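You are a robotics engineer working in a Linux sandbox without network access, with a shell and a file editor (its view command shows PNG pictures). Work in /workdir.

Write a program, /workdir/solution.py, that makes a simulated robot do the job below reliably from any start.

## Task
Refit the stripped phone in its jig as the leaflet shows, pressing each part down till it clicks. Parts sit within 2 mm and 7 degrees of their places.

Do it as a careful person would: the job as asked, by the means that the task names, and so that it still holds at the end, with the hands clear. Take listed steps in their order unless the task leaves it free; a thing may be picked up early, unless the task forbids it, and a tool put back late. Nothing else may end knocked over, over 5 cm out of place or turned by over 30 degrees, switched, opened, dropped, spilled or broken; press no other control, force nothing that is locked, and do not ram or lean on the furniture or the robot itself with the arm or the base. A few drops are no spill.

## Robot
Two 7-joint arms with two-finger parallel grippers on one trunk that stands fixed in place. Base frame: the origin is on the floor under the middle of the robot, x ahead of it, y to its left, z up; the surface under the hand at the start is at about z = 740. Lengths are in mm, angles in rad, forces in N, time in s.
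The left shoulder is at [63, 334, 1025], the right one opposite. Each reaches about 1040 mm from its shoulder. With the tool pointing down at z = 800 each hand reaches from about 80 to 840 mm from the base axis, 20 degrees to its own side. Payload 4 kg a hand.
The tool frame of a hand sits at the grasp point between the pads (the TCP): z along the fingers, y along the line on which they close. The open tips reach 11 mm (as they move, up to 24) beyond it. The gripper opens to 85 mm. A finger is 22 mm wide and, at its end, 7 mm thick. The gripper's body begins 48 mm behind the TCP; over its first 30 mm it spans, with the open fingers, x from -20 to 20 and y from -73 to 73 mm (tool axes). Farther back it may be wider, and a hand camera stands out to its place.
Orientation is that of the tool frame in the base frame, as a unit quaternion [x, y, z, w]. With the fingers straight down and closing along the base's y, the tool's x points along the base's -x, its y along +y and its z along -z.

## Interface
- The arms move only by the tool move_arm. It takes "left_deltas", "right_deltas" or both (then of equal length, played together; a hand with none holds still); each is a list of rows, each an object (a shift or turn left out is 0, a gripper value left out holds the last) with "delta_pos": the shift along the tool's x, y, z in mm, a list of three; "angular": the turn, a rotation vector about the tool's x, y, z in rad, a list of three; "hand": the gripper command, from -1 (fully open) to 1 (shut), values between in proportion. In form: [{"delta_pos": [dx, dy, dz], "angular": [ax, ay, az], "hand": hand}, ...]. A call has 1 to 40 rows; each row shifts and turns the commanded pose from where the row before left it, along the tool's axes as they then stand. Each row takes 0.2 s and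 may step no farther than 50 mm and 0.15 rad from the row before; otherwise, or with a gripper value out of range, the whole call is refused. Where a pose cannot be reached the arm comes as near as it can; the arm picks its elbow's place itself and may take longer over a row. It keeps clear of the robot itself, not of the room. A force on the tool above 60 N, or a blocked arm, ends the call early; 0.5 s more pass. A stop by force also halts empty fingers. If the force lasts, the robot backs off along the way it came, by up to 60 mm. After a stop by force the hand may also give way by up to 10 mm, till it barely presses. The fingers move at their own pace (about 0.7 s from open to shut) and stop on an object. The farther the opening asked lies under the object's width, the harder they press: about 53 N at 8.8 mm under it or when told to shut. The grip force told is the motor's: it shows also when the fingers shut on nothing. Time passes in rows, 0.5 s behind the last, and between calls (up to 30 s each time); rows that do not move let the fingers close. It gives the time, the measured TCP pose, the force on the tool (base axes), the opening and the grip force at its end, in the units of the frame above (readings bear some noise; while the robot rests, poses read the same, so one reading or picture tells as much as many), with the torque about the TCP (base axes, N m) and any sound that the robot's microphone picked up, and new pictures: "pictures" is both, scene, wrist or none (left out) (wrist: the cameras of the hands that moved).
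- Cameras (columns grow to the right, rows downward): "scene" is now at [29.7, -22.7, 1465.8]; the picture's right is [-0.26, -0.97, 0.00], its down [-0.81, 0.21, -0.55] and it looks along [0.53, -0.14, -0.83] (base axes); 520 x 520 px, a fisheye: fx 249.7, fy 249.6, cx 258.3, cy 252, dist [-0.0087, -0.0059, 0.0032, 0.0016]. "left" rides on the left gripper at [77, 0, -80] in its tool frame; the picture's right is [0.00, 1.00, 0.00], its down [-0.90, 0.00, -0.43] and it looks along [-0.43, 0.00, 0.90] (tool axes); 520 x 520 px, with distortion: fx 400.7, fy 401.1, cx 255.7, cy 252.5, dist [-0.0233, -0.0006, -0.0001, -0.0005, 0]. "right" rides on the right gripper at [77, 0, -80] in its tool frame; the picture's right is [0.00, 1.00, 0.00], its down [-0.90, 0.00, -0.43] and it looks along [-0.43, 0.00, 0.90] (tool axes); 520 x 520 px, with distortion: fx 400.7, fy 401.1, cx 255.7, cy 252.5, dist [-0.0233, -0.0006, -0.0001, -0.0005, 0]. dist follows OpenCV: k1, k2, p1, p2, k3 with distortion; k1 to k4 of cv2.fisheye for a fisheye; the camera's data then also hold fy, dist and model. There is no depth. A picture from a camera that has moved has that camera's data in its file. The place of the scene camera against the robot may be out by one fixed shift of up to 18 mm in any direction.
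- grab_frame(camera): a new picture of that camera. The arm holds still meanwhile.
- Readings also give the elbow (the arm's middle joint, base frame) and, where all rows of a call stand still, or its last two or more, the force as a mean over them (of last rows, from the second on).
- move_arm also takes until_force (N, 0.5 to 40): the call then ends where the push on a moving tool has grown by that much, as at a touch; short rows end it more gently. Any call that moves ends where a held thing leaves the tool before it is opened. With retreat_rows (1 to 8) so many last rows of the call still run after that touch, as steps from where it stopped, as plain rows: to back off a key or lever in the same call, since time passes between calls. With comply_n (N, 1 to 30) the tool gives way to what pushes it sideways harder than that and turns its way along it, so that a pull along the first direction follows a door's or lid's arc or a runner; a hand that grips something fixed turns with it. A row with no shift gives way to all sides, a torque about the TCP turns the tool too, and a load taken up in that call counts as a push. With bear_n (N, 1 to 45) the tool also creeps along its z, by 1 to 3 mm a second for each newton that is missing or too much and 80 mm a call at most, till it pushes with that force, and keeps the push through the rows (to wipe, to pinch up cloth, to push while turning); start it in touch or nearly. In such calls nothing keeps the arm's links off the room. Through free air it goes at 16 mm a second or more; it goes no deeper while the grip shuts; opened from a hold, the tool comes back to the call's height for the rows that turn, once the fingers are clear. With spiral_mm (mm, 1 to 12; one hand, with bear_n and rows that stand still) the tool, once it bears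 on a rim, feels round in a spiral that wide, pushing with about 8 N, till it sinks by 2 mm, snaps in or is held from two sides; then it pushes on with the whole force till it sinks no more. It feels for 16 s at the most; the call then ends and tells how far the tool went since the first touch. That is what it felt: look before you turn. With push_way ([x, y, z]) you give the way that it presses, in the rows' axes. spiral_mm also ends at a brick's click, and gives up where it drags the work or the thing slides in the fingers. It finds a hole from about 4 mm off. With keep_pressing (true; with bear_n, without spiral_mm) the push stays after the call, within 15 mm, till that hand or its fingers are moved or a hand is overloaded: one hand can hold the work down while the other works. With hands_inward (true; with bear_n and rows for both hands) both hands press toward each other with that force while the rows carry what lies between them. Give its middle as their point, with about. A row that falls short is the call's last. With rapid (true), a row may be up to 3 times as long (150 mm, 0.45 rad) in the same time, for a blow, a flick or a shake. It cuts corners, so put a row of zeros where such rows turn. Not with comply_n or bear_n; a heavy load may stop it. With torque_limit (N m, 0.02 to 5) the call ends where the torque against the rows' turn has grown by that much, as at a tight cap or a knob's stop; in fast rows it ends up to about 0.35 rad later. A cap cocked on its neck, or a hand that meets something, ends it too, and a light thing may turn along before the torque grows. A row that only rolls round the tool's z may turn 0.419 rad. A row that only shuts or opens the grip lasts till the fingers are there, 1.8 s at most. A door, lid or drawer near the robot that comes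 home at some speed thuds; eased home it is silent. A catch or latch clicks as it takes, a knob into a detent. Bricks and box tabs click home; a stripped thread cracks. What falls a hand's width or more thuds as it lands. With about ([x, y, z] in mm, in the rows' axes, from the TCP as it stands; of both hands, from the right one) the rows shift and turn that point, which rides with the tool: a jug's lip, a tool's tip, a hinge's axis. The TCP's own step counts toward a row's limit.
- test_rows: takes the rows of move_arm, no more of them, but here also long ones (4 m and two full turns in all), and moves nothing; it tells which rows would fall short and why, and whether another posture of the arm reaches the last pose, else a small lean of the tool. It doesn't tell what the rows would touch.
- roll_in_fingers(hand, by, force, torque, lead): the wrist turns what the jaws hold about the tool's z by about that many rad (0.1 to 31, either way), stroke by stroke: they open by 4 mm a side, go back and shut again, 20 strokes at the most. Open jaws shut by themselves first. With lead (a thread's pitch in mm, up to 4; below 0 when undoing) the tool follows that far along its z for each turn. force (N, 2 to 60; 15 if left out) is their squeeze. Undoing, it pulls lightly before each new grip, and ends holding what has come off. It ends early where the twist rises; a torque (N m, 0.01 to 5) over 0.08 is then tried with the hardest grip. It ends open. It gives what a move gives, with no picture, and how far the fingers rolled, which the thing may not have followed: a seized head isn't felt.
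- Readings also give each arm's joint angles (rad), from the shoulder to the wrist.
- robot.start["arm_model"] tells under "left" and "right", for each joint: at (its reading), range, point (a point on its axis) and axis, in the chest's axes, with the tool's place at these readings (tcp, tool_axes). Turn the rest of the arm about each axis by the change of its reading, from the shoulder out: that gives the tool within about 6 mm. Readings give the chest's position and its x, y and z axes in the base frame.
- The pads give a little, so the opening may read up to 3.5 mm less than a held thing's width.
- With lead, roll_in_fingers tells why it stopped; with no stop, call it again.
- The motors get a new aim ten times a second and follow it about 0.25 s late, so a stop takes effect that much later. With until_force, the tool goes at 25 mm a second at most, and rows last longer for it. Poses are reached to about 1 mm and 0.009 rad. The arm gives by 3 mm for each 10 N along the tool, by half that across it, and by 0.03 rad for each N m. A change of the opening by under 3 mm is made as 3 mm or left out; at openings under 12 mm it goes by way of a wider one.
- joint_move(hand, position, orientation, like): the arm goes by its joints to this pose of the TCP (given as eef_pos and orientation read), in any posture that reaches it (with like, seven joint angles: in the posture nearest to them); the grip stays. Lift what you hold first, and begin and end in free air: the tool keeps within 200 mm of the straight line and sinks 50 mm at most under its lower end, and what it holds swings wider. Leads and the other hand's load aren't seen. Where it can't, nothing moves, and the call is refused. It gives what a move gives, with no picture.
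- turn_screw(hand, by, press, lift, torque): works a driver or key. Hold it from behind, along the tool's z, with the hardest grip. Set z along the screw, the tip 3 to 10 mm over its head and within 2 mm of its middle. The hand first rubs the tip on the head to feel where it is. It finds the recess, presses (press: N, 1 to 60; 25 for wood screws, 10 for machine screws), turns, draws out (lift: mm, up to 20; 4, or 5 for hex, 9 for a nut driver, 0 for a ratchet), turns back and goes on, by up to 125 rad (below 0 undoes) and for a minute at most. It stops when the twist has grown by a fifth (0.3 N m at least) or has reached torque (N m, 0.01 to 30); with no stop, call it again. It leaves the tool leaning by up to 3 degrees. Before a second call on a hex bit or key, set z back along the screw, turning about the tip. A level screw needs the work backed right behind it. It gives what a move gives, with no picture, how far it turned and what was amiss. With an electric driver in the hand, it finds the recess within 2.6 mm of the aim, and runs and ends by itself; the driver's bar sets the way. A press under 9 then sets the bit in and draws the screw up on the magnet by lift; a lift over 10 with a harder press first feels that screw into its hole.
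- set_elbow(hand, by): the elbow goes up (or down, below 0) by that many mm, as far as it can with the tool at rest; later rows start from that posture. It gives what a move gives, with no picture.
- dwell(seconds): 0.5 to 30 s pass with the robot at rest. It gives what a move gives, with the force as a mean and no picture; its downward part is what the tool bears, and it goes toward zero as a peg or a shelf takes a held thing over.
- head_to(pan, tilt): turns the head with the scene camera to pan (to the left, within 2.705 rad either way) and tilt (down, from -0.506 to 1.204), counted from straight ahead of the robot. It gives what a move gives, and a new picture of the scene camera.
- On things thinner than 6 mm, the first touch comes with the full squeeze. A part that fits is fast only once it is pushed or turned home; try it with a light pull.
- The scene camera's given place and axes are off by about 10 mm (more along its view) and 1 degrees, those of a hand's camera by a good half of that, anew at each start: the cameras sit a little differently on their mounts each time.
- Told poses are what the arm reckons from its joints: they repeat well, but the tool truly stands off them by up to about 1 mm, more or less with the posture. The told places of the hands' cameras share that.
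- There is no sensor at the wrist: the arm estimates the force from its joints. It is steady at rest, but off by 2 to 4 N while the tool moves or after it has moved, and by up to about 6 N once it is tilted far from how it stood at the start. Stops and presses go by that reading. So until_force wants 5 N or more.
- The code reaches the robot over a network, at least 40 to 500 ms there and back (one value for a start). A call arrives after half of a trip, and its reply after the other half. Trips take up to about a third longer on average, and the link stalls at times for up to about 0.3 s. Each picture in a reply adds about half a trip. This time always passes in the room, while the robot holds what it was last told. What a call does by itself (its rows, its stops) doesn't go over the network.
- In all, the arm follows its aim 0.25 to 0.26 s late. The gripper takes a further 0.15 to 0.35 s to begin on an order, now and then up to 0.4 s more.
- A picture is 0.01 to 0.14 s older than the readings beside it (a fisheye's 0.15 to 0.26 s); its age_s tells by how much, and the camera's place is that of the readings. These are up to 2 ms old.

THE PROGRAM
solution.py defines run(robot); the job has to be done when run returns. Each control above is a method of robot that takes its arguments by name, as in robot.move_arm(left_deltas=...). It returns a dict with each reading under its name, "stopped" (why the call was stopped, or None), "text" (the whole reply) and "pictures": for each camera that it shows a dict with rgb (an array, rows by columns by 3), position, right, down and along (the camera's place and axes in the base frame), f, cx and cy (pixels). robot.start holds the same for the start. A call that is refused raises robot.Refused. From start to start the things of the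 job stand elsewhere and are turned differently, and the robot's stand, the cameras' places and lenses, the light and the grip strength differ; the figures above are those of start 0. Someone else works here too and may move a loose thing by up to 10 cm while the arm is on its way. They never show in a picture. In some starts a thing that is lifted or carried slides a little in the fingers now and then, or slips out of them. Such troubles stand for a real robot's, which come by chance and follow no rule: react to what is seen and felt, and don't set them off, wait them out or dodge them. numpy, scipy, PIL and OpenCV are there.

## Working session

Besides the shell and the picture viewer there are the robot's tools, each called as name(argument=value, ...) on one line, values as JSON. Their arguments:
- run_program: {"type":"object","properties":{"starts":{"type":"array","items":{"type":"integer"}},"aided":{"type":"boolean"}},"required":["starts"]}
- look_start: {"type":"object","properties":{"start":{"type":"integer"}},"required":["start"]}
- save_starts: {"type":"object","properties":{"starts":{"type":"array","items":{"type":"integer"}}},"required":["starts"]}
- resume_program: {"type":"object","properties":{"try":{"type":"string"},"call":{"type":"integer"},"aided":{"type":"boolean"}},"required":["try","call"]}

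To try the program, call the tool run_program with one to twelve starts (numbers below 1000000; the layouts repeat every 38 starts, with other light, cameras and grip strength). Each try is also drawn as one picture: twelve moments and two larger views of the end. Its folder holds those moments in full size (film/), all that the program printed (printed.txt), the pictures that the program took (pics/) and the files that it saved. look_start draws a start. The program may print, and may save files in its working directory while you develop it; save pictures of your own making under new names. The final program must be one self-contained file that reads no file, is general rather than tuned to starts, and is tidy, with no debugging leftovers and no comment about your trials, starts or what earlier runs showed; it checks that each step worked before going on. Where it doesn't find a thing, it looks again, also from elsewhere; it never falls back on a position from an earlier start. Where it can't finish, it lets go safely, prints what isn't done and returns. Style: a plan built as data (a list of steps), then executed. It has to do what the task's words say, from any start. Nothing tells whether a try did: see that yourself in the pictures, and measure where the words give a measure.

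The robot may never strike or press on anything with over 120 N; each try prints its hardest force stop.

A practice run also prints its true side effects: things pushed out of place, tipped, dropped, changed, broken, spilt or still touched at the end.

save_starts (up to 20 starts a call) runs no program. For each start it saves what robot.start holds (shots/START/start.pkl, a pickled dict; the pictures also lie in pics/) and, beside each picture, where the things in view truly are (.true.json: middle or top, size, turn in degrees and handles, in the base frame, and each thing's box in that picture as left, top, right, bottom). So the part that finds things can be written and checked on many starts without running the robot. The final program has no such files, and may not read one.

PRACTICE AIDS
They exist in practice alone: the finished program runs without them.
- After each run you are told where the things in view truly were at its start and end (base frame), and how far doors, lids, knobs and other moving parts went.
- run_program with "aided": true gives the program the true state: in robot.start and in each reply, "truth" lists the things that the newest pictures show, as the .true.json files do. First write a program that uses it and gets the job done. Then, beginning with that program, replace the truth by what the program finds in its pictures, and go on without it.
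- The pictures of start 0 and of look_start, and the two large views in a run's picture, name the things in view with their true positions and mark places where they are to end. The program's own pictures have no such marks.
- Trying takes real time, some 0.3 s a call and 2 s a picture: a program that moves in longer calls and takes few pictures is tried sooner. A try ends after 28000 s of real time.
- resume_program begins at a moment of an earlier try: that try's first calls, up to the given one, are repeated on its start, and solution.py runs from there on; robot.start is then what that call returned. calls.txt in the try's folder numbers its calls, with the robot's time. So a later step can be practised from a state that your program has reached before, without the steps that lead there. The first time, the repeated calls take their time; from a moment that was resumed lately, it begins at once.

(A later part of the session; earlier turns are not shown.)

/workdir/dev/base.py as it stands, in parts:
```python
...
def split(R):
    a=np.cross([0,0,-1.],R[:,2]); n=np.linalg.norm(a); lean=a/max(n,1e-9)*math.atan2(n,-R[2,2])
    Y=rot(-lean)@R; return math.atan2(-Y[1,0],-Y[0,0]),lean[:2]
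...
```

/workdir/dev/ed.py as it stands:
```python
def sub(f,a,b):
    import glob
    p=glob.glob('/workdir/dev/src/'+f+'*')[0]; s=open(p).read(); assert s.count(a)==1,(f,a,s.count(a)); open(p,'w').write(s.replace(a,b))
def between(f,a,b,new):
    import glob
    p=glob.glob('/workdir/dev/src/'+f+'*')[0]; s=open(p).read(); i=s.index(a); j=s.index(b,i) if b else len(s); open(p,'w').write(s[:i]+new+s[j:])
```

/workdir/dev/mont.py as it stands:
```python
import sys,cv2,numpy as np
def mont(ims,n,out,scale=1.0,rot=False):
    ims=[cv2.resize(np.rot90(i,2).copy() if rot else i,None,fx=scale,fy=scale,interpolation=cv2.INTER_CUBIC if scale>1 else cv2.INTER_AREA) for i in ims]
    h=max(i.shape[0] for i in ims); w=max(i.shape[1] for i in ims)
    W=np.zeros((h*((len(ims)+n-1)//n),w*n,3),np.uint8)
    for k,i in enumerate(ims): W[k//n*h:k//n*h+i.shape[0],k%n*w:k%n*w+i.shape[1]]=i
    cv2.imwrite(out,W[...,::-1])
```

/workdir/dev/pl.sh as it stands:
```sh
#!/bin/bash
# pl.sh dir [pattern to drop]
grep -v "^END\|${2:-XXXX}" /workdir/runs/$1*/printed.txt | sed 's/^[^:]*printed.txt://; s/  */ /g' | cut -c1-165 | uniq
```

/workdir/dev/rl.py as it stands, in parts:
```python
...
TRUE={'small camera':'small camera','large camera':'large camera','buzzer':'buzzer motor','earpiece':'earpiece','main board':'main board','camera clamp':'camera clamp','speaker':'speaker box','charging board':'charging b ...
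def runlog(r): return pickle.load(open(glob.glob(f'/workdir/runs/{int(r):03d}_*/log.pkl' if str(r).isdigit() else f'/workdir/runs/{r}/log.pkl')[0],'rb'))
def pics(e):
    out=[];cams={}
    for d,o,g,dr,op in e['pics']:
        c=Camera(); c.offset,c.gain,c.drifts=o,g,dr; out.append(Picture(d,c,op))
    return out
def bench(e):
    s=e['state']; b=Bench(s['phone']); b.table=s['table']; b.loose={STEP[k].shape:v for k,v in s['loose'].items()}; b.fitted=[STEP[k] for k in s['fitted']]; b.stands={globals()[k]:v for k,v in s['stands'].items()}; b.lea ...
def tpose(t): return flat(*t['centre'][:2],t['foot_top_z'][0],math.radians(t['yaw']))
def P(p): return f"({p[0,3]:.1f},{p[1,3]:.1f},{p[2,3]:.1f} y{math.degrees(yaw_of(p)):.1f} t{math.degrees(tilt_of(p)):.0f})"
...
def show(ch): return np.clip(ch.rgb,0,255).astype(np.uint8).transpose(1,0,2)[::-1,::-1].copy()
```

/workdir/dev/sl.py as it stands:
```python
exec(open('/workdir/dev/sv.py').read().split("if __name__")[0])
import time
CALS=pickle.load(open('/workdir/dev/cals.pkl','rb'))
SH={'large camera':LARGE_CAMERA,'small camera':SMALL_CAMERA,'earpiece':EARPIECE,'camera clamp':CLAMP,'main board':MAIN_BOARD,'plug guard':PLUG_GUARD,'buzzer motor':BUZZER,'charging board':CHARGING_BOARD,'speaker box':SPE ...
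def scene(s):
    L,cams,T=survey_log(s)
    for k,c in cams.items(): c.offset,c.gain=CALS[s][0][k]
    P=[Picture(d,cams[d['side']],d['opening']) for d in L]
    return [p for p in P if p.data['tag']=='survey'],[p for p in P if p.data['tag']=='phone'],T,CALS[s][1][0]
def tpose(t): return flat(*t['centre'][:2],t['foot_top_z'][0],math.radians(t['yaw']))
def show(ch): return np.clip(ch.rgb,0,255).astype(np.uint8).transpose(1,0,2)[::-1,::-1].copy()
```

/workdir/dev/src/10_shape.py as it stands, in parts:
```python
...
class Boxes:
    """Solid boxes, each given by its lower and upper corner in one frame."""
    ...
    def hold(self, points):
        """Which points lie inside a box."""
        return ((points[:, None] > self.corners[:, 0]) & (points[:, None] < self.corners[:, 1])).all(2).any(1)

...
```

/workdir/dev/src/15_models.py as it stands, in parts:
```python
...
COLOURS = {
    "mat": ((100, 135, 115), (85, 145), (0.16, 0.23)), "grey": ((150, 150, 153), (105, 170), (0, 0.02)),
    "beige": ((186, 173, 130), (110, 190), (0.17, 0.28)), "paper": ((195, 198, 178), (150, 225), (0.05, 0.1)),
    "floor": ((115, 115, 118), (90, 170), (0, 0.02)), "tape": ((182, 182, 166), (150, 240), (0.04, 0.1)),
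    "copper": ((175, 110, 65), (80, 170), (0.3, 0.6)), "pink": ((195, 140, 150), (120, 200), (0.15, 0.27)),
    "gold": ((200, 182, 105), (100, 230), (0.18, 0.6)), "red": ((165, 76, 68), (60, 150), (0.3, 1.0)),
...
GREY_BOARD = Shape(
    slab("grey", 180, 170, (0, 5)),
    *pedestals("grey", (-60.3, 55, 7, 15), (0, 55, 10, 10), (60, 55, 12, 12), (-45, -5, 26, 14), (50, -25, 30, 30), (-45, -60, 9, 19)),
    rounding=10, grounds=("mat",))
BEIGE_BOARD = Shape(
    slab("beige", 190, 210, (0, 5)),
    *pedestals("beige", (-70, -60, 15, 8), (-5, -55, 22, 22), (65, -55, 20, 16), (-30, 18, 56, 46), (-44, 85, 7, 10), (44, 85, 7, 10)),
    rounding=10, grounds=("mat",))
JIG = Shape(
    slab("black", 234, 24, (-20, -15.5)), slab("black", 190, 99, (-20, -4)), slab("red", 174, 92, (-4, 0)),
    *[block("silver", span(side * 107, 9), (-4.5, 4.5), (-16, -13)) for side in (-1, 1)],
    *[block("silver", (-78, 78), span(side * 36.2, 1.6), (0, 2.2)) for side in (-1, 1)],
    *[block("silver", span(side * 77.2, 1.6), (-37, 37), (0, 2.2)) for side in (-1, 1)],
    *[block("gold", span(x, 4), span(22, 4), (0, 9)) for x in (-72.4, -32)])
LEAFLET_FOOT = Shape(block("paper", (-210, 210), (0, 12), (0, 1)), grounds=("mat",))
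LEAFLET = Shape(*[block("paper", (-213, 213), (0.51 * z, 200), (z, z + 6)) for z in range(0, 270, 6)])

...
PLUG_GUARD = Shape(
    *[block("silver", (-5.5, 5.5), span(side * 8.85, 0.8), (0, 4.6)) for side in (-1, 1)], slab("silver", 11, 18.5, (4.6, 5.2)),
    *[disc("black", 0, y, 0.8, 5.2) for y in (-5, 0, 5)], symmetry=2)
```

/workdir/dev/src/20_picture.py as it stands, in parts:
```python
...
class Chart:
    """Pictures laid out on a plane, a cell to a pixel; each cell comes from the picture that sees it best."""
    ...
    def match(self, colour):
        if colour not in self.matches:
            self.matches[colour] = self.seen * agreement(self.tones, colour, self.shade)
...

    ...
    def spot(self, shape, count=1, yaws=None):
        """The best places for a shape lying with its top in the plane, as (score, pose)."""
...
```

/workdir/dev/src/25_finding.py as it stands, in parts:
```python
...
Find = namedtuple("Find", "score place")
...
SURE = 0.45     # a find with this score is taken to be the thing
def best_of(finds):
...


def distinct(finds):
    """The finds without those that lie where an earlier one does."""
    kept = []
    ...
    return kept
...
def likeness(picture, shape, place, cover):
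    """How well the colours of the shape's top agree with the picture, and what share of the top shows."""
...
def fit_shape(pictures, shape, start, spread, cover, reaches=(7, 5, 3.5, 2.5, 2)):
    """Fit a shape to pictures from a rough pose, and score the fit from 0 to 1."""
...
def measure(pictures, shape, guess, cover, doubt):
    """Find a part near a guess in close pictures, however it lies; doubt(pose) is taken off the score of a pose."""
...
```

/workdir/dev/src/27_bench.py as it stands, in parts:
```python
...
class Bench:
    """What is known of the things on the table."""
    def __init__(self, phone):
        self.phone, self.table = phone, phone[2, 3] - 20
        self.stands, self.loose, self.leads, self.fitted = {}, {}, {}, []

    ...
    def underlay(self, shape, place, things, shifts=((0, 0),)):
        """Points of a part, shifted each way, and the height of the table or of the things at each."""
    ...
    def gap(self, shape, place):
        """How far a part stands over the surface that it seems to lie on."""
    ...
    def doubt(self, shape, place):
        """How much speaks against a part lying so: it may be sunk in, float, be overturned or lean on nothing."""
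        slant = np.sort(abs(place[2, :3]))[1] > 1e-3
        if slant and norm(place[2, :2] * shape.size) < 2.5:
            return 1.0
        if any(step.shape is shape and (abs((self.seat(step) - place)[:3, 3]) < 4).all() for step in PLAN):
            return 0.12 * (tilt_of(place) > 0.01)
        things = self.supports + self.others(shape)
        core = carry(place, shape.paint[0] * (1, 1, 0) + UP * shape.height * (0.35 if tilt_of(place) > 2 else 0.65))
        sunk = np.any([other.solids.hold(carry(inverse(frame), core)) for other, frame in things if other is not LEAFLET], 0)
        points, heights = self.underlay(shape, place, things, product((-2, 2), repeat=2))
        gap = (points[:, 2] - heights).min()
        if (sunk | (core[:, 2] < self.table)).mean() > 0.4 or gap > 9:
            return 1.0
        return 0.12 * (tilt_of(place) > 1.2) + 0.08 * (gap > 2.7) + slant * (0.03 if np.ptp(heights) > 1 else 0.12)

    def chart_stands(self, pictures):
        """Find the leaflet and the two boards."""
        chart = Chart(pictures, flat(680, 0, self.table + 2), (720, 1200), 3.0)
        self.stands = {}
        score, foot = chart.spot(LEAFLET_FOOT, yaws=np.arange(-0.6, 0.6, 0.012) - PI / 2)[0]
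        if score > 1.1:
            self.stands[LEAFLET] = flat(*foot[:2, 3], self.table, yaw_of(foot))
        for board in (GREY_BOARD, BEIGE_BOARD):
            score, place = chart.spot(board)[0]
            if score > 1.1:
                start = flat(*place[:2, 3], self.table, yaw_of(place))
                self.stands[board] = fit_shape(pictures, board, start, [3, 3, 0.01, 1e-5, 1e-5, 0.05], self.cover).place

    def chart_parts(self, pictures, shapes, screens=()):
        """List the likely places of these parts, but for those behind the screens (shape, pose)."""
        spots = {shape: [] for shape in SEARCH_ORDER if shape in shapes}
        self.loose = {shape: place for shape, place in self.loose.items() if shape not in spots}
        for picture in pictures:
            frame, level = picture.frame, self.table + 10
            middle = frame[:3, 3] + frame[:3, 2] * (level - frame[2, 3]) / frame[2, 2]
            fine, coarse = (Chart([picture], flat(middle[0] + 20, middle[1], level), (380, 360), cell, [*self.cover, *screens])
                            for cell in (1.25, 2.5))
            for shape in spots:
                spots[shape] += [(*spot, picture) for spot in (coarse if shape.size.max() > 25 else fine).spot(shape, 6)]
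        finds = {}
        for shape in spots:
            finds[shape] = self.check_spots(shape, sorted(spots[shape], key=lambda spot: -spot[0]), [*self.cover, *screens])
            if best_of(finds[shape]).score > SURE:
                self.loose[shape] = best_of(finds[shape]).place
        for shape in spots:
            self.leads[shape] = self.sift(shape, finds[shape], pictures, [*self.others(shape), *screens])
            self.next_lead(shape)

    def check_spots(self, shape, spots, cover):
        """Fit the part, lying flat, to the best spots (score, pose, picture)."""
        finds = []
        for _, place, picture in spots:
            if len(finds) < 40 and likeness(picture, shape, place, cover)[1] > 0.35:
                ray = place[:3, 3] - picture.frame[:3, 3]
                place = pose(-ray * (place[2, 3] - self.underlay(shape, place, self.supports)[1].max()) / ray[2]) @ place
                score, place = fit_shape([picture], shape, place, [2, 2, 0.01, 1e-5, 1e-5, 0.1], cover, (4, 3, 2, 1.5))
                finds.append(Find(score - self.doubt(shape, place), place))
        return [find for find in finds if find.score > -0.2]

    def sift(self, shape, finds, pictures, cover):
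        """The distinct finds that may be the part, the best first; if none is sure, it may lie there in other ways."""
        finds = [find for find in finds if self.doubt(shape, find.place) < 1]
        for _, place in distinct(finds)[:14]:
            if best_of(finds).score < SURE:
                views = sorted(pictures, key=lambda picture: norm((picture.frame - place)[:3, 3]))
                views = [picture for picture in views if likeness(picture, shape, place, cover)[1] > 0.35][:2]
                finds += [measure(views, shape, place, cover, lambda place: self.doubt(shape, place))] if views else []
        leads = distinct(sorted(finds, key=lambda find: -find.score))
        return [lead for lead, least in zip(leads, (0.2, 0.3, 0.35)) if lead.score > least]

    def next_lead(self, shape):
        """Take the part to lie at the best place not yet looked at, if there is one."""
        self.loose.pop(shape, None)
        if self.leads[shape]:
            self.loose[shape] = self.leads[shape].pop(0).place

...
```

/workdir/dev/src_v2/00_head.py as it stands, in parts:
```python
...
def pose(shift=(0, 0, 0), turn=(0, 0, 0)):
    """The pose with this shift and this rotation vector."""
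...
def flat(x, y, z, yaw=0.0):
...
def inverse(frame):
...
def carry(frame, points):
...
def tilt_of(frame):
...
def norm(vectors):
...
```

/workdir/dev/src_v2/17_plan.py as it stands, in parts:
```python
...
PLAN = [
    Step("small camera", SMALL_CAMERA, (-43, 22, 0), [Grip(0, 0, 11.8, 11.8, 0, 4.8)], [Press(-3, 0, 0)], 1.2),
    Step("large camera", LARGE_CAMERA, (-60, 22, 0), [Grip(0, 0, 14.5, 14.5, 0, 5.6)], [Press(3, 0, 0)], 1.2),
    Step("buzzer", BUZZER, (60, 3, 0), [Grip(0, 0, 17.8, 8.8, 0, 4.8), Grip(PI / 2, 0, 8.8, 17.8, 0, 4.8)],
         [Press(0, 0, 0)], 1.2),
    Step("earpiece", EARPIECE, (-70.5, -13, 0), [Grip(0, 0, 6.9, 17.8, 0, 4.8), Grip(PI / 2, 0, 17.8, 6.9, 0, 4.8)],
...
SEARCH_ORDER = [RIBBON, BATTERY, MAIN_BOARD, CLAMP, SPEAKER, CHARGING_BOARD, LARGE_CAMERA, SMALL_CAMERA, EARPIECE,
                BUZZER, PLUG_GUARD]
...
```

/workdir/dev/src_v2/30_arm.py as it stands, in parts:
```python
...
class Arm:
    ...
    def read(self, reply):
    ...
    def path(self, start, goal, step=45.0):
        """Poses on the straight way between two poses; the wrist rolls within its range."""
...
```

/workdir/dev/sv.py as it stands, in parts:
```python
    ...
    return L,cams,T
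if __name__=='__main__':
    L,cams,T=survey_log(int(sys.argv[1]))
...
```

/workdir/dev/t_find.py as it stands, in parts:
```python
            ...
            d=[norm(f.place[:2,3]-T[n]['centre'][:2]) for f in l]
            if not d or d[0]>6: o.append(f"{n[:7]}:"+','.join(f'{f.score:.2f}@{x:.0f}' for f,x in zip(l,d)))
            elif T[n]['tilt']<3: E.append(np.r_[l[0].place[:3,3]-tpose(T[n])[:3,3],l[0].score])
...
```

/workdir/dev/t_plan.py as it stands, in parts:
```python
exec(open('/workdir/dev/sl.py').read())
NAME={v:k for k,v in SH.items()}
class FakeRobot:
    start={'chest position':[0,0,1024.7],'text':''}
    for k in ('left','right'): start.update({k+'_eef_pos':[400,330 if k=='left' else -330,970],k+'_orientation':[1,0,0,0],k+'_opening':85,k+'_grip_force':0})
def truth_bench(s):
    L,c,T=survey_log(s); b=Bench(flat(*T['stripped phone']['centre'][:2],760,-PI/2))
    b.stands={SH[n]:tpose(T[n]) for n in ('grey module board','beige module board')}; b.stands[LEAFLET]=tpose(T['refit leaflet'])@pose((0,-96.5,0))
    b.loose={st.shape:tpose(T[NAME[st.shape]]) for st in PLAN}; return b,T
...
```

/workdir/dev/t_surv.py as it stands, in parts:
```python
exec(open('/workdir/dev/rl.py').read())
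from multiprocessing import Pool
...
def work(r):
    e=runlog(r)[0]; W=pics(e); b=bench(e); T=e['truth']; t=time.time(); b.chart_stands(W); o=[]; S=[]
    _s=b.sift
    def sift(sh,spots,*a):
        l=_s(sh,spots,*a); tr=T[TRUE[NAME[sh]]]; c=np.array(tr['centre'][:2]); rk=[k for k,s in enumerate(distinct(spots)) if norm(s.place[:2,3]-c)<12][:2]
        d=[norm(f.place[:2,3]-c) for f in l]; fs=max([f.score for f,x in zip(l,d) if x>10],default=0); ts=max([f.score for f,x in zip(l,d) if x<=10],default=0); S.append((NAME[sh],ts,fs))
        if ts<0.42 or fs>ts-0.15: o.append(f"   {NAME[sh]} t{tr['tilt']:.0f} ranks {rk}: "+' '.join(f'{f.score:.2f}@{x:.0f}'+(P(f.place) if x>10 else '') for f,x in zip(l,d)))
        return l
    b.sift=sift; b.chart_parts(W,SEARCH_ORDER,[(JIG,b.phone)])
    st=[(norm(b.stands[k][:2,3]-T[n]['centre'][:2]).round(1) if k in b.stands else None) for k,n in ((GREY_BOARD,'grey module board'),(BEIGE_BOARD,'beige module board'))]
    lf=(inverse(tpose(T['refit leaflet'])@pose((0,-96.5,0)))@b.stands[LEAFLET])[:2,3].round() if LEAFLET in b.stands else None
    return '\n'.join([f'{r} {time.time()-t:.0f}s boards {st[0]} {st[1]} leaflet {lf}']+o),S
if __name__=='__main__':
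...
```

View /tmp/a.png

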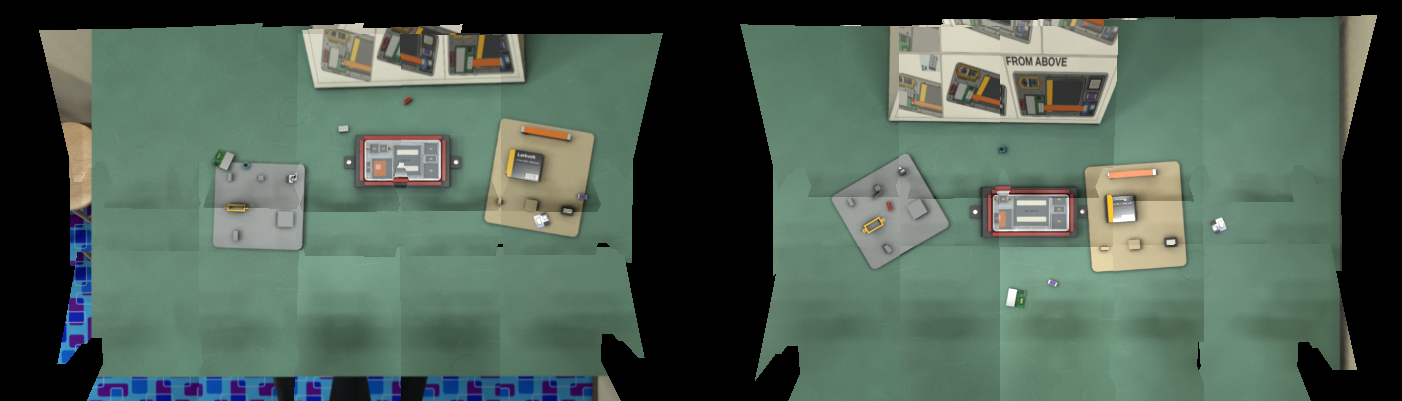

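```bash
cd /workdir; cat > /tmp/e.py <<'E'
exec(open('/workdir/dev/ed.py').read())
sub('27',''' for other, frame in things if other is not LEAFLET], 0)''',''' for other, frame in things], 0)''')
sub('27','''        if (sunk | (core[:, 2] < self.table)).mean() > 0.4 or gap > 9:''','''        if (sunk | ~self.room.hold(core)).mean() > 0.4 or gap > 9:''')
sub('27','''        """Find the leaflet and the two boards."""
        chart = Chart(pictures, flat(680, 0, self.table + 2), (720, 1200), 3.0)
''','''        """Find the mat's extent, the leaflet and the two boards."""
        chart = Chart(pictures, flat(680, 0, self.table + 2), (720, 1200), 3.0)
        mat = (chart.match("mat") > 0.5) & chart.seen
        x, y = (axis[mat.sum(index) > 0.25 * mat.sum(index).max()] for index, axis in enumerate(chart.axes))
        self.room = Boxes([(680 + x.min(), y.min(), self.table), (1200, y.max(), 1000)])
''')
sub('27','''        self.stands, self.loose, self.leads, self.fitted = {}, {}, {}, []''','''        self.room, self.stands, self.loose, self.leads, self.fitted = None, {}, {}, {}, []''')
sub('15','(0.51 * z, 200), (z, z + 6)','(0.51 * z - 5, 200), (z, z + 6)')
E
python3 /tmp/e.py; python3 - <<'E'
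s=open('/workdir/dev/rl.py').read()
s=s.replace("b.leads={st.shape","b.room=Boxes([(0,-900,b.table),(1200,900,1000)]); b.leads={st.shape")
open('/workdir/dev/rl.py','w').write(s)
s=open('/workdir/dev/t_surv.py').read()
s=s.replace("leaflet {lf}'","leaflet {lf} room {b.room.corners[0,:,:2].ravel()-(0,b.phone[1,3],0,b.phone[1,3])}'")
open('/workdir/dev/t_surv.py','w').write(s)
E
time python3 dev/t_surv.py 028_start110 028_start91 023 022
```

```text
028_start110 48s boards 1.4 1.4 leaflet [3. 3.] room [ 320.  -622.2 1200.   535.8]
   plug guard t43 ranks []: 0.34@414(623.9,-63.7,750.6 y114.9 t90)
028_start91 56s boards 1.3 1.3 leaflet [-2.  6.] room [ 320.   -481.14 1200.    619.86]
   charging board t0 ranks [0]: 0.41@0
023_start16 43s boards 0.5 0.3 leaflet [-2.  3.] room [ 320.   -539.55 1200.    621.45]
023_start23 47s boards 0.5 0.6 leaflet [-2.  2.] room [ 320.   -580.03 1200.    595.97]
023_start28 50s boards 0.1 0.7 leaflet [3. 3.] room [ 320.   -567.74 1200.    593.26]
023_start6 45s boards 0.5 0.8 leaflet [-1.  3.] room [ 320.   -539.04 1200.    618.96]
022_start36 42s boards 0.9 0.8 leaflet [-2.  3.] room [ 320.   -568.08 1200.    580.92]
small camera    true [0.59 0.68 0.76] false [0.   0.   0.33]
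large camera    true [0.83 0.84 0.87] false [0.35 0.38 0.38]
buzzer          true [0.55 0.65 0.73] false [0. 0. 0.]
earpiece        true [0.57 0.65 0.73] false [0. 0. 0.]
main board      true [0.53 0.68 0.71] false [0.   0.29 0.45]
camera clamp    true [0.87 0.88 0.89] false [0. 0. 0.]
speaker         true [0.72 0.77 0.81] false [0.   0.33 0.43]
charging board  true [0.41 0.54 0.63] false [0. 0. 0.]
battery         true [0.63 0.67 0.78] false [0. 0. 0.]
ribbon          true [0.75 0.77 0.78] false [0. 0. 0.]
plug guard      true [0.  0.9 0.9] false [0.34 0.37 0.44]
real	3m3.220s
user	5m31.514s
sys	0m0.287s
```

```bash
cd /workdir; cat > /tmp/e.py <<'E'
exec(open('/workdir/dev/ed.py').read())
between('27','    def chart_parts','    def next_lead','''    def chart_parts(self, pictures, shapes, screens=()):
        """List the likely places of these parts: first as lying flat, then those that are left as lying anyhow."""
        self.loose = {shape: place for shape, place in self.loose.items() if shape not in shapes}
        for anyhow in (False, True):
            sought = [shape for shape in SEARCH_ORDER if shape in shapes and shape not in self.loose]
            for shape, spots in self.spots(pictures, sought, screens).items():
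                finds = self.sift(shape, spots, pictures if anyhow else [], [*self.cover, *screens])
                finds = distinct(sorted(finds, key=lambda find: -find.score))
                self.leads[shape] = [find for find, least in zip(finds, (0.2, 0.3, 0.35)) if find.score > least]
                if anyhow or best_of(finds).score > SURE:
                    self.next_lead(shape)

    def spots(self, pictures, shapes, screens):
        """For each part, the places (score, pose, picture) that look most like it, but for those behind screens."""
        spots = {shape: [] for shape in shapes}
        for picture in pictures if shapes else []:
            frame, level = picture.frame, self.table + 10
            middle = frame[:3, 3] + frame[:3, 2] * (level - frame[2, 3]) / frame[2, 2]
            fine, coarse = (Chart([picture], flat(middle[0] + 20, middle[1], level), (380, 360), cell, [*self.cover, *screens])
                            for cell in (1.25, 2.5))
            for shape in shapes:
                spots[shape] += [(*spot, picture) for spot in (coarse if shape.size.max() > 25 else fine).spot(shape, 6)]
        return spots

    def sift(self, shape, spots, pictures, cover):
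        """Fit the part to the best spots; while no fit is sure, measure it there anew in the nearest of the pictures."""
        def doubt(place):
            return self.doubt(shape, place) + sum(0.2 * (norm((place - empty)[:2, 3]) < 12) for empty in self.missed[shape])

        finds = []
        for _, place, picture in sorted(spots, key=lambda spot: -spot[0]):
            if len(finds) < 50 and likeness(picture, shape, place, cover)[1] > 0.35:
                ray = place[:3, 3] - picture.frame[:3, 3]
                place = pose(-ray * (place[2, 3] - self.underlay(shape, place, self.supports)[1].max()) / ray[2]) @ place
                score, place = fit_shape([picture], shape, place, [2, 2, 0.01, 1e-5, 1e-5, 0.1], cover, (4, 3, 2, 1.5))
                finds += [Find(score - doubt(place), place)] if doubt(place) < 1 else []
        for _, place in distinct(finds)[:20]:
            if best_of(finds).score < SURE:
                views = sorted(pictures, key=lambda picture: norm((picture.frame - place)[:3, 3]))
                views = [picture for picture in views if likeness(picture, shape, place, cover)[1] > 0.35][:2]
                finds += [measure(views, shape, place, cover, doubt)] if views else []
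        return finds

''')
sub('27','''{}, {}, {}, []''','''{}, {}, {}, []
        self.missed = {step.shape: [] for step in PLAN}     # where a close look did not show the part''')
E
python3 /tmp/e.py; cat > dev/t_surv.py <<'E'
exec(open('/workdir/dev/rl.py').read())
from multiprocessing import Pool
NAME={s.shape:s.name for s in PLAN}
def load(r):
    if r.isdigit():
        g={}; exec(open('/workdir/dev/sl.py').read().replace("exec(open('/workdir/dev/sv.py').read().split(\"if __name__\")[0])","exec(open('/workdir/dev/sv.py').read().split(\"if __name__\")[0].replace(\"exec(open('/workdir/dev/lib.py').read())\",''))"),globals())
        W,C,T,ph=scene(int(r)); return W,Bench(ph),T
    e=runlog(r)[0]; return pics(e),bench(e),e['truth']
def work(r):
    W,b,T=load(r); t=time.time(); b.loose={}; b.chart_stands(W); o=[]; S=[]; L={}; RK={}
    _s=b.sift; _n=b.next_lead
    def sift(sh,*a):
        f=_s(sh,*a); RK[sh]=[k for k,s in enumerate(distinct(f)) if norm(s.place[:2,3]-T[TRUE[NAME[sh]]]['centre'][:2])<20][:2]; return f
    def nl(sh): L[sh]=list(b.leads[sh]); _n(sh)
    b.sift=sift; b.next_lead=nl; b.chart_parts(W,SEARCH_ORDER,[(JIG,b.phone)])
    for sh,l in L.items():
        tr=T[TRUE[NAME[sh]]]; c=np.array(tr['centre'][:2])
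        d=[norm(f.place[:2,3]-c) for f in l]; fs=max([f.score for f,x in zip(l,d) if x>10],default=0); ts=max([f.score for f,x in zip(l,d) if x<=10],default=0); S.append((NAME[sh],ts,fs))
        if ts<0.42 or fs>ts-0.1: o.append(f"   {NAME[sh]} t{tr['tilt']:.0f} ranks {RK[sh]}: "+' '.join(f'{f.score:.2f}@{x:.0f}'+(P(f.place) if x>10 else '') for f,x in zip(l,d)))
    st=[(norm(b.stands[k][:2,3]-T[n]['centre'][:2]).round(1) if k in b.stands else 99) for k,n in ((GREY_BOARD,'grey module board'),(BEIGE_BOARD,'beige module board'))]
    lf=(inverse(tpose(T['refit leaflet'])@pose((0,-96.5,0)))@b.stands[LEAFLET])[:2,3].round() if LEAFLET in b.stands else np.array([99])
    return '\n'.join([f'{r} {time.time()-t:.0f}s boards {st[0]} {st[1]} leaflet {lf}']+o) if o or max(st)>3 or abs(lf).max()>8 else '',S
if __name__=='__main__':
    cv2.setNumThreads(1); rs=[x for a in sys.argv[1:] for x in ([a[1:]] if a[0]=='s' else [os.path.basename(os.path.dirname(d)) for d in sorted(glob.glob(f'/workdir/runs/{a}*/log.pkl'))])]; A=[]
    for t,S in Pool(2).imap(work,rs): t and print(t,flush=True); A+=S
    for s in PLAN: X=np.array([x[1:] for x in A if x[0]==s.name]); print(f'{s.name:15s} true',np.percentile(X[:,0],[0,20,50]),'false',np.percentile(X[:,1],[50,80,100]))
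E
head -12 dev/sv.py; time python3 dev/t_surv.py 028_start110 028_start91 028_start93 028_start78 s34 s17
```

```text
exec(open('/workdir/dev/lib.py').read())
def survey_log(s):
    L=pickle.load(open(sorted(glob.glob(f'/workdir/runs/*_start{s}/survey.pkl')+glob.glob(f'/workdir/runs/01[7-9]_start{s}/log.pkl')+glob.glob(f'/workdir/runs/02[0-1]_start{s}/log.pkl'))[-1],'rb'))
    cams={k:Camera() for k in ('left','right')}; T={}
    for d in L:
        cams[d['side']].drifts.append(d['position']-carry(d['tool'],CAMERA_MOUNT[:3,3]))
        for t in d['truth'] or []: T[t['name']]=t
    return L,cams,T
if __name__=='__main__':
    L,cams,T=survey_log(int(sys.argv[1]))
    mont([d['rgb'] for d in L],6,'pics/a.png',.62)
028_start91 117s boards 1.3 1.3 leaflet [-2.  6.]
   charging board t0 ranks [0]: 0.41@0
028_start93 79s boards 0.8 0.8 leaflet [2. 2.]
   buzzer t29 ranks [1]: 0.48@115(660.2,-306.5,754.3 y-116.2 t90) 0.35@3
34 63s boards 1.4 0.3 leaflet [-0.  2.]
   plug guard t43 ranks []: 0.57@591(565.6,-234.0,761.2 y6.3 t24) 0.30@415(630.6,-64.5,749.9 y146.3 t90)
17 64s boards 0.5 0.2 leaflet [2. 2.]
   buzzer t29 ranks [1]: 0.31@2
small camera    true [0.6  0.65 0.74] false [0. 0. 0.]
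large camera    true [0.78 0.86 0.88] false [0.36 0.36 0.38]
buzzer          true [0.31 0.35 0.66] false [0.   0.   0.48]
earpiece        true [0.52 0.53 0.57] false [0. 0. 0.]
main board      true [0.52 0.53 0.6 ] false [0. 0. 0.]
camera clamp    true [0.83 0.86 0.89] false [0. 0. 0.]
speaker         true [0.69 0.72 0.79] false [0.   0.33 0.33]
charging board  true [0.41 0.59 0.64] false [0. 0. 0.]
battery         true [0.63 0.77 0.78] false [0. 0. 0.]
ribbon          true [0.75 0.76 0.78] false [0. 0. 0.]
plug guard      true [0.   0.51 0.9 ] false [0.41 0.48 0.57]
real	4m9.379s
user	7m22.572s
sys	0m0.169s
```

```bash
cd /workdir; cat > /tmp/e.py <<'E'
exec(open('/workdir/dev/ed.py').read())
sub('27','''        gap = (points[:, 2] - heights).min()
        if (sunk | ~self.room.hold(core)).mean() > 0.4 or gap > 9:
            return 1.0
        return 0.12 * (tilt_of(place) > 1.2) + 0.08 * (gap > 2.7) + slant''','''        if (sunk | ~self.room.hold(core)).mean() > 0.4 or (points[:, 2] - heights).min() > 6:
            return 1.0
        return 0.12 * (tilt_of(place) > 1.2) + 0.22 * (self.gap(shape, place) > 3) + slant''')
E
python3 /tmp/e.py; cat > dev/tmp.py <<'E'
exec(open('/workdir/dev/t_surv.py').read().split('def work')[0])
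W,b,T=load('34'); b.chart_stands(W); b.loose={s.shape:tpose(T[TRUE[s.name]]) for s in PLAN[:-1]}
sp=b.spots(W,[PLUG_GUARD],[(JIG,b.phone)])[PLUG_GUARD]; sp.sort(key=lambda s:-s[0]); c=T['plug guard']['centre'][:2]
print([(k,round(s[0],2),norm(s[1][:2,3]-c).round()) for k,s in enumerate(sp) if norm(s[1][:2,3]-c)<25])
D=distinct([Find(s[0],s[1]) for s in sp]); im=show(Chart(W,flat(650,0,750),(500,1100),1.0))
for k,f in enumerate(D[:40]): x,y=int(550-f.place[1,3]),int(250-(f.place[0,3]-650)); cv2.circle(im,(x,y),9,(255,0,0)); cv2.putText(im,f'{k}:{f.score:.2f}',(x+9,y),0,.35,(255,255,0))
mont([im],1,'/tmp/a.png')
E
python3 dev/tmp.py
```

```text
[]
```

View /tmp/a.png

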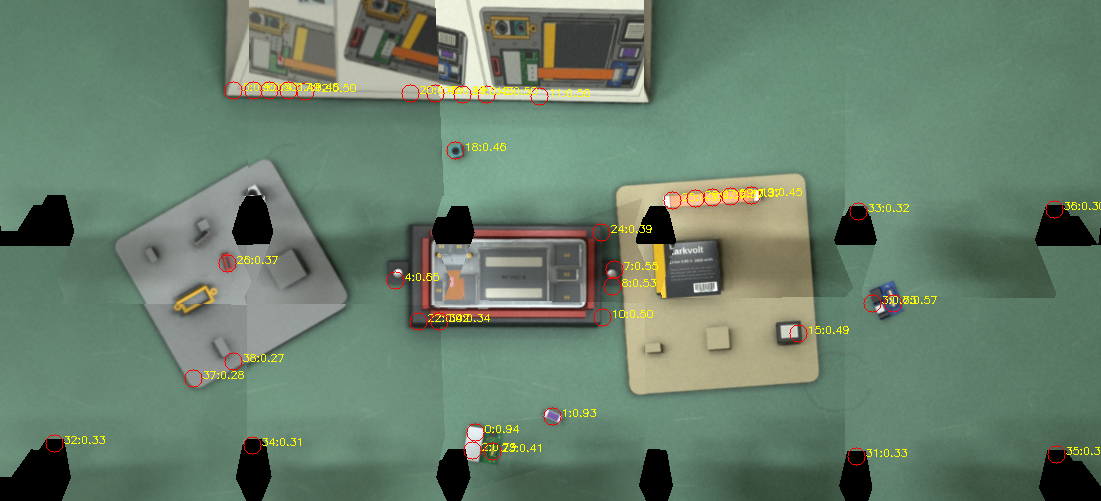

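```bash
cd /workdir; cat > /tmp/e.py <<'E'
exec(open('/workdir/dev/ed.py').read())
sub('27','''        for _, place in distinct(finds)[:20]:
''','''        props = [Find(0, frame @ flat(*piece.outline.mean(0), piece.high - 3))
                 for board, frame in self.stands.items() if board is not LEAFLET for piece in board.pieces[1:]]
        for _, place in distinct(finds)[:8] + props:
''')
sub('27','''"""Fit the part to the best spots; while no fit is sure, measure it there anew in the nearest of the pictures."""''','''"""Fit the part to the best spots; while no fit is sure, measure it there and at the pedestals in the pictures."""''')
E
python3 /tmp/e.py; (time python3 dev/t_surv.py 028 $(seq -f 's%g' 0 37)) > /tmp/surv.txt 2>&1 &
sleep 1; echo started
```

```text
started
```

```bash
cd /workdir; dev/pl.sh 022_start36 'chart\|choose' | cut -c1-140 | head -120
```

```text
[59] measure small camera 0.63 (578.9,146.0,740.2 y36.0 t0) true(579,146,740 y36 t0) 
[62] lower F6 True miss [-0.25 0.4 7.48] z 763.9 F [-2.2, -1.3, 1.2]
[66] grip 7.8 -> 11.8 18.4N z 764.5
[69] held shift [-0.13 0.11 -0. ] turn [ 0. 0.2 -0.4] phone (625.7,-4.3,759.8 y-90.1 t0) true(648,37,775 y0 t0)
[71] lower F8 True miss [ 0.79 -0.22 9.77] z 785.9 F [-1.7, -1.1, 0.2]
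[80] measure small camera 0.50 (648.9,37.4,762.0 y-90.1 t0) true(649,38,761 y0 t0) rel(0.46,0.70,2.24 y-0.0 t0.0)
[84] move_arm ['heard: snap'] 
[84] lower F20 True miss [-0.01 -0.19 27.51] z 789.9 F [-0.8, -0.7, -0.5]
small camera: clicked home
[91] measure large camera 0.73 (663.9,216.3,751.6 y4.2 t0) true(664,216,752 y-85 t0) 
[94] lower F6 False miss [-0.36 -0.09 0.25] z 768.5 F [-1.2, -0.5, -0.1]
[101] grip 10.5 -> 14.8 22.5N z 777.0
[104] held shift [0.13 0.11 0. ] turn [-0. 0. 0.1] phone (626.0,-4.6,759.7 y-90.1 t0) true(648,55,774 y-90 t0)
[106] lower F8 True miss [ 0.47 -0.25 10.62] z 786.5 F [-2.2, -2.0, 0.5]
[115] measure large camera 0.69 (648.2,55.2,761.3 y0.2 t0) true(649,55,761 y-90 t0) rel(0.15,0.18,1.47 y0.2 t0.0)
[119] move_arm ['heard: snap'] 
[119] lower F20 True miss [-0.55 -0.17 27.3 ] z 790.8 F [-1.5, 0.2, 1.9]
large camera: clicked home
[127] measure buzzer 0.66 (516.6,112.2,738.8 y-5.9 t0) true(517,112,740 y-5 t0) 
[130] lower F6 True miss [0.36 0.36 8.04] z 764.2 F [-1.6, -0.5, 0.8]
[134] grip 4.8 -> 8.9 28.0N z 764.9
[137] held shift [-0.42 0.12 0. ] turn [0. 0.2 0.3] phone (626.1,-5.5,760.2 y-90.2 t0) true(629,-65,774 y-90 t0)
[139] lower F8 True miss [0.35 0.59 9.23] z 786.2 F [-1.3, 0.4, 2.3]
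[148] measure buzzer 0.69 (628.9,-65.8,761.2 y89.9 t0) true(629,-66,761 y-90 t0) rel(0.03,0.24,0.88 y0.0 t0.0)
[152] move_arm ['heard: snap'] 
[152] lower F20 True miss [ 0.4 -0.05 26.66] z 789.2 F [-1.3, -1.8, 1.2]
buzzer: clicked home
[160] measure earpiece 0.68 (709.2,80.7,740.1 y-4.4 t0) true(709,81,740 y176 t0) 
[163] lower F6 True miss [ 0. -0.02 7.61] z 763.9 F [-1.3, -0.8, 1.3]
[167] grip 13.8 -> 18.1 19.6N z 764.3
[170] held shift [-0.72 -0.12 0. ] turn [ 0. 0.1 -0.4] phone (626.0,-4.9,759.7 y-90.2 t0) true(612,64,775 y90 t0)
[172] lower F8 True miss [ 0.15 0.57 10.28] z 786.3 F [-1.6, -1.6, 0.5]
[181] measure earpiece 0.55 (613.0,65.7,762.1 y-90.2 t4) true(613,65,761 y90 t0) rel(0.00,0.07,2.72 y-0.1 t4.2)
[185] move_arm ['heard: snap'] 
[185] lower F20 True miss [-0.1 -0.08 27.5 ] z 789.2 F [-1.6, -0.1, 0.8]
earpiece: clicked home
[192] measure main board 0.66 (420.9,61.9,740.1 y-87.0 t0) true(421,62,740 y-87 t0) 
[195] lower F6 True miss [ 0.03 -0.5 6.53] z 762.0 F [-0.1, -0.4, 1.1]
[199] grip 30.5 -> 34.8 22.5N z 763.3
[202] held shift [-0.63 0.27 -0. ] turn [-0.3 -0.5 0. ] phone (625.9,-4.6,759.4 y-90.2 t0) true(610,41,775 y-90 t0)
[206] lower F8 True miss [ 0.25 -0.09 10.05] z 785.2 F [-1.3, -0.5, 1.9]
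[215] measure main board 0.63 (610.9,40.4,760.9 y-90.4 t0) true(611,40,761 y-90 t0) rel(0.49,0.29,1.24 y-0.4 t0.0)
[220] move_arm ['heard: snap'] 
[220] lower F20 True miss [ 0.32 -0.22 27.28] z 788.6 F [-0.4, -0.6, -0.3]
main board: clicked home
[227] measure camera clamp 0.76 (595.7,316.5,751.4 y94.4 t0) true(596,316,752 y-85 t0) 
[232] grip 13.4 -> 17.8 19.5N z 776.8
[235] held shift [ 0.19 0.13 -0. ] turn [-0.1 -0.4 0.2] phone (625.7,-4.9,759.6 y-90.0 t0) true(648,47,773 y-90 t0)
[237] lower F8 True miss [ 0.25 -0.31 13.09] z 791.0 F [-0.8, -0.9, -0.7]
[246] measure camera clamp 0.76 (647.9,47.7,763.1 y90.0 t0) true(648,47,764 y-90 t0) rel(-0.42,-0.04,1.09 y0.1 t0.0)
[250] move_arm ['heard: snap'] 
[250] lower F20 True miss [ 0.6 -0.26 27.08] z 791.9 F [-1.7, -0.7, 0.6]
camera clamp: clicked home
[258] measure speaker 0.66 (476.3,-311.3,752.0 y63.0 t0) true(476,-311,752 y-117 t0) 
[261] lower F6 False miss [0.18 0.58 0.09] z 768.1 F [-1.0, 0.3, 0.8]
[264] grip 19.8 -> 24.1 19.2N z 777.0
[267] held shift [0.2 0.06 0. ] turn [0. 0.1 0. ] phone (626.7,-5.2,760.1 y-90.1 t0) true(648,-65,773 y-90 t0)
[269] lower F8 True miss [ 0.17 0.23 10.36] z 786.5 F [-2.7, 0.8, 1.8]
[278] measure speaker 0.59 (648.2,-64.9,761.5 y-90.2 t0) true(648,-65,761 y-90 t0) rel(-0.27,0.28,1.21 y-0.0 t0.0)
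[282] lower F20 True miss [ 0.49 -0.12 27.58] z 790.9 F [-1.7, -0.3, 1.7]
[283] move_arm ['heard: snap'] 
[283] lower F30 True miss [-0.01 -0.22 26.18] z 789.5 F [-2.3, -0.5, 3.6]
speaker: clicked home
[290] measure charging board 0.56 (527.9,-57.8,739.2 y135.0 t0) true(528,-57,740 y135 t0) 
[293] lower F6 True miss [0.35 0.38 6.95] z 763.0 F [-1.7, -0.4, 1.7]
[297] grip 21.4 -> 24.8 18.0N z 764.0
[300] held shift [-0.43 0.2 -0. ] turn [ 0.1 -0.3 0.1] phone (626.2,-4.8,760.2 y-90.2 t0) true(608,-66,775 y-90 t0)
[304] lower F8 True miss [-0.04 -0.06 11.88] z 788.8 F [-2.7, 0.2, 0.9]
[313] measure charging board 0.51 (607.5,-64.9,762.9 y-89.9 t9) true(607,-65,761 y-90 t0) rel(0.03,0.28,2.89 y0.2 t9.5)
[317] move_arm ['heard: snap'] 
[317] lower F20 True miss [ 0.47 -0.1 26.83] z 788.5 F [-2.5, -1.6, 1.9]
charging board: clicked home
[324] measure battery 0.54 (584.4,-259.2,751.1 y-117.0 t0) true(584,-259,752 y-117 t0) 
[329] grip 49.6 -> 54.0 20.0N z 773.4
[332] held shift [0.06 0.12 0.01] turn [ 0.1 0.1 -0.1] phone (625.9,-5.0,760.1 y-90.2 t0) true(627,-13,775 y-90 t0)
[334] lower F8 True miss [ 0.55 0.12 10.18] z 783.0 F [-1.1, -0.2, 1.7]
[343] measure battery 0.58 (626.4,-14.3,760.7 y-90.3 t0) true(627,-14,761 y-90 t0) rel(0.22,0.23,0.46 y-0.2 t0.0)
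[348] lower F20 True miss [ 0.57 0.44 27.57] z 790.1 F [-2.7, -0.8, 2.0]
[349] move_arm ['heard: snap'] 
[349] lower F30 True miss [ 0.37 0.24 26.27] z 788.8 F [-3.9, -1.1, 1.7]
battery: clicked home
[356] measure ribbon 0.68 (630.3,-316.5,751.4 y63.0 t0) true(631,-316,752 y-117 t0) 
[359] lower F6 False miss [-0.2 -0.25 0.73] z 768.9 F [-0.9, 0.2, 1.3]
[362] grip 7.8 -> 11.8 19.3N z 777.4
[365] held shift [ 0.2 -0.36 0. ] turn [0.1 0. 0.5] phone (625.9,-4.9,760.1 y-90.1 t0) true(607,-14,775 y-91 t0)
[367] lower F8 True miss [-0.07 0.16 10.25] z 788.7 F [-0.8, 1.0, 3.1]
[376] measure ribbon 0.72 (606.8,-14.6,762.9 y90.0 t0) true(607,-15,763 y-90 t0) rel(-0.41,-0.03,1.16 y0.1 t0.0)
[380] move_arm ['heard: snap'] 
[380] lower F20 True miss [ 0.05 -0.52 26.26] z 789.8 F [-3.2, 0.1, 3.2]
ribbon: clicked home
[387] measure plug guard 0.77 (537.1,52.2,740.0 y96.3 t0) true(537,52,740 y97 t0) 
[390] lower F6 True miss [ 0.3 -0.21 7.55] z 763.8 F [-2.5, 1.1, 1.8]
[394] grip 14.5 -> 18.5 23.2N z 764.1
[397] held shift [-0.51 0.09 -0. ] turn [ 0. 0.1 -0.2] phone (625.8,-4.8,760.3 y-90.2 t0) true(607,29,775 y90 t0)
[399] lower F8 True miss [ 0.16 -0.74 10.49] z 788.9 F [-0.3, 0.9, 2.4]
[408] measure plug guard 0.74 (606.9,30.1,763.3 y-90.7 t0) true(607,30,763 y89 t0) rel(-0.41,0.06,1.13 y-0.5 t0.0)
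[412] move_arm ['heard: snap'] 
[412] lower F20 True miss [-0.06 0.12 26. ] z 790.7 F [-3.1, -1.0, 1.5]
plug guard: clicked home
```

```bash
cd /workdir; sed -i "s/k+'_grip_force':0}/k+'_grip_force':0,k+'_joint angles':[0,0,.4,0,0,0,0]}/" dev/t_plan.py; time python3 dev/t_plan.py; cat /tmp/surv.txt
```

```text
0 17s charging board: NONE
1 14s small camera:  seat l 4.1 lean 0.00 p5 | earpiece:  seat l 3.1 lean 0.20 p9
2 18s charging board:  seat r 2.5 lean 0.00 p9
3 19s charging board:  seat l 3.4 lean 0.00 p9 | plug guard: NONE
4 20s small camera:  seat l 3.3 lean 0.10 p9 | ribbon:  seat r 2.7 lean 0.10 p9 | plug guard:  seat l 5.4 lean 0.50 p9
5 20s main board: NONE
6 18s charging board: ribbon aside r 5.4 lean 0.00 p9
7 17s charging board: NONE
8 17s charging board:  seat r 3.3 lean 0.00 p9
9 16s buzzer:  seat r 3.8 lean 0.20 p9 | charging board:  seat r 3.5 lean 0.00 p9
10 18s charging board:  seat r 3.1 lean 0.00 p9
11 17s charging board:  seat r 2.7 lean 0.00 p9 | plug guard:  seat l 3.3 lean 0.10 p9
12 16s main board:  seat l 4.9 lean 0.10 p5
13 15s large camera:  seat l 2.6 lean 0.00 p9 | buzzer:  seat r 2.9 lean 0.00 p9 | earpiece: NONE | charging board: ribbon aside r 5.4 lean 0.00 p9
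14 15s buzzer:  seat r 2.8 lean 0.10 p9 | plug guard: NONE
15 13s small camera:  aside l 5.4 lean 0.00 p9 | large camera:  seat r 4.9 lean 0.35 p9 | earpiece:  seat r 5.4 lean 0.35 p5 | camera clamp:  aside l 5.3 lean 0.00 p9 | charging board:  seat r 2.7 lean 0.00 p9 | ribbon:  seat r 3.6 lean 0.20 p9 | plug guard:  seat r 4.8 lean 0.35 p9
16 14s 
17 13s small camera:  seat r 2.6 lean 0.00 p9 | camera clamp:  seat r 2.6 lean 0.10 p9 | charging board:  seat r 3.8 lean 0.00 p9
18 14s charging board:  seat r 3.4 lean 0.00 p9
19 14s plug guard:  seat r 4.1 lean 0.35 p9
20 16s small camera:  seat l 5.1 lean 0.35 p9 | main board: NONE | charging board:  seat r 2.9 lean 0.00 p9
21 15s charging board:  seat l 2.6 lean 0.00 p9 | battery:  seat r 3.5 lean 0.10 p9 | ribbon: NONE
22 16s small camera:  seat l 2.9 lean 0.10 p9 | charging board: NONE
23 15s small camera:  seat r 3.5 lean 0.10 p9
24 16s charging board:  seat r 3.4 lean 0.00 p9
25 16s charging board:  seat r 2.8 lean 0.00 p9
26 15s charging board: NONE | ribbon:  seat r 2.5 lean 0.10 p9
27 15s buzzer:  seat r 2.9 lean 0.00 p5 | earpiece:  seat l 2.6 lean 0.10 p9
28 16s 
29 15s plug guard:  seat l 3.5 lean 0.20 p9
30 16s small camera:  seat r 5.1 lean 0.20 p9 | main board: NONE | ribbon:  seat r 2.5 lean 0.00 p9
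31 16s small camera:  seat l 4.6 lean 0.20 p9 | buzzer: ribbon aside r 6.0 lean 0.00 p9 | main board:  seat l 3.4 lean 0.10 p9 | charging board:  seat r 2.8 lean 0.00 p9 | ribbon:  seat r 2.9 lean 0.00 p9
32 16s small camera:  seat l 5.1 lean 0.35 p9 | main board: NONE | charging board:  seat r 2.7 lean 0.00 p9
33 17s buzzer:  seat l 3.1 lean 0.10 p9 | charging board:  seat r 3.0 lean 0.00 p9 | ribbon:  seat r 3.0 lean 0.00 p9
34 17s small camera:  seat l 2.9 lean 0.10 p9 | charging board:  seat r 3.0 lean 0.00 p9
35 17s small camera:  seat l 3.1 lean 0.10 p9 | ribbon:  seat r 3.5 lean 0.20 p9multiprocessing.pool.RemoteTraceback: 
"""
Traceback (most recent call last):
  File "/workdir/dev/t_plan.py", line 11, in work
    b,T=truth_bench(s); f=Fitter(FakeRobot); f.bench=b; o=[]; t0=time.time()
        ~~~~~~~~~~~^^^
  File "/workdir/dev/t_plan.py", line 7, in truth_bench
    L,c,T=survey_log(s); b=Bench(flat(*T['stripped phone']['centre'][:2],760,-PI/2))
          ~~~~~~~~~~^^^
  File "<string>", line 6, in survey_log
KeyError: 'side'
"""

The above exception was the direct cause of the following exception:

Traceback (most recent call last):
  File "/workdir/dev/t_plan.py", line 23, in <module>
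    for l in Pool(2).imap(work,[int(a) for a in sys.argv[1:]] or range(38)): print(l)
             ~~~~~~~~~~~~^^^^^^^^^^^^^^^^^^^^^^^^^^^^^^^^^^^^^^^^^^^^^^^^^^
KeyError: 'side'

real	4m54.165s
user	4m35.421s
sys	0m1.710s
```

```bash
cd /workdir; sed -i 's/02\[0-1\]_start/020_start/' dev/sv.py; cat > dev/v_map.py <<'E'
exec(open('/workdir/dev/t_plan.py').read().split('def work')[0])
def draw(b,c,half=110,S=1.5):
    n=int(2*half*S); im=np.zeros((n,n,3),np.uint8); im[:]=(60,100,80)
    bx=[(box,piece.colour) for sh,pl in b.supports+b.cover for box,piece in zip(carry(pl,sh.solids.vertices),[p for p in sh.pieces if p.solid])]
    for box,col in sorted(bx,key=lambda x:x[0][:,2].max()):
        px=cv2.convexHull(np.int32(np.c_[half-(box[:,1]-c[1]),half-(box[:,0]-c[0])]*S)); cv2.fillConvexPoly(im,px,COLOURS[col][0]); cv2.polylines(im,[px],True,(0,0,0))
    return im
if __name__=='__main__':
    ims=[]
    for a in sys.argv[1:]:
        s,n=a.split(':'); b,T=truth_bench(int(s)); st=[x for x in PLAN if n in x.name][0]
        for x in PLAN[:PLAN.index(st)]: del b.loose[x.shape]; b.fitted.append(x)
        p=b.loose[st.shape]; im=draw(b,p[:2,3],85,1.5); cv2.putText(im,f'{s} {n} {p[:3,3].round()}',(2,12),0,.42,(255,255,0)); ims.append(im)
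    mont(ims,5,'/tmp/a.png')
E
python3 dev/v_map.py 0:charg 3:guard 5:main 7:charg 13:earp 14:guard 20:main 21:ribbon 22:charg 26:charg 30:main 32:main 8:charg 12:main 31:buzzer
```

```text
(no output)
```

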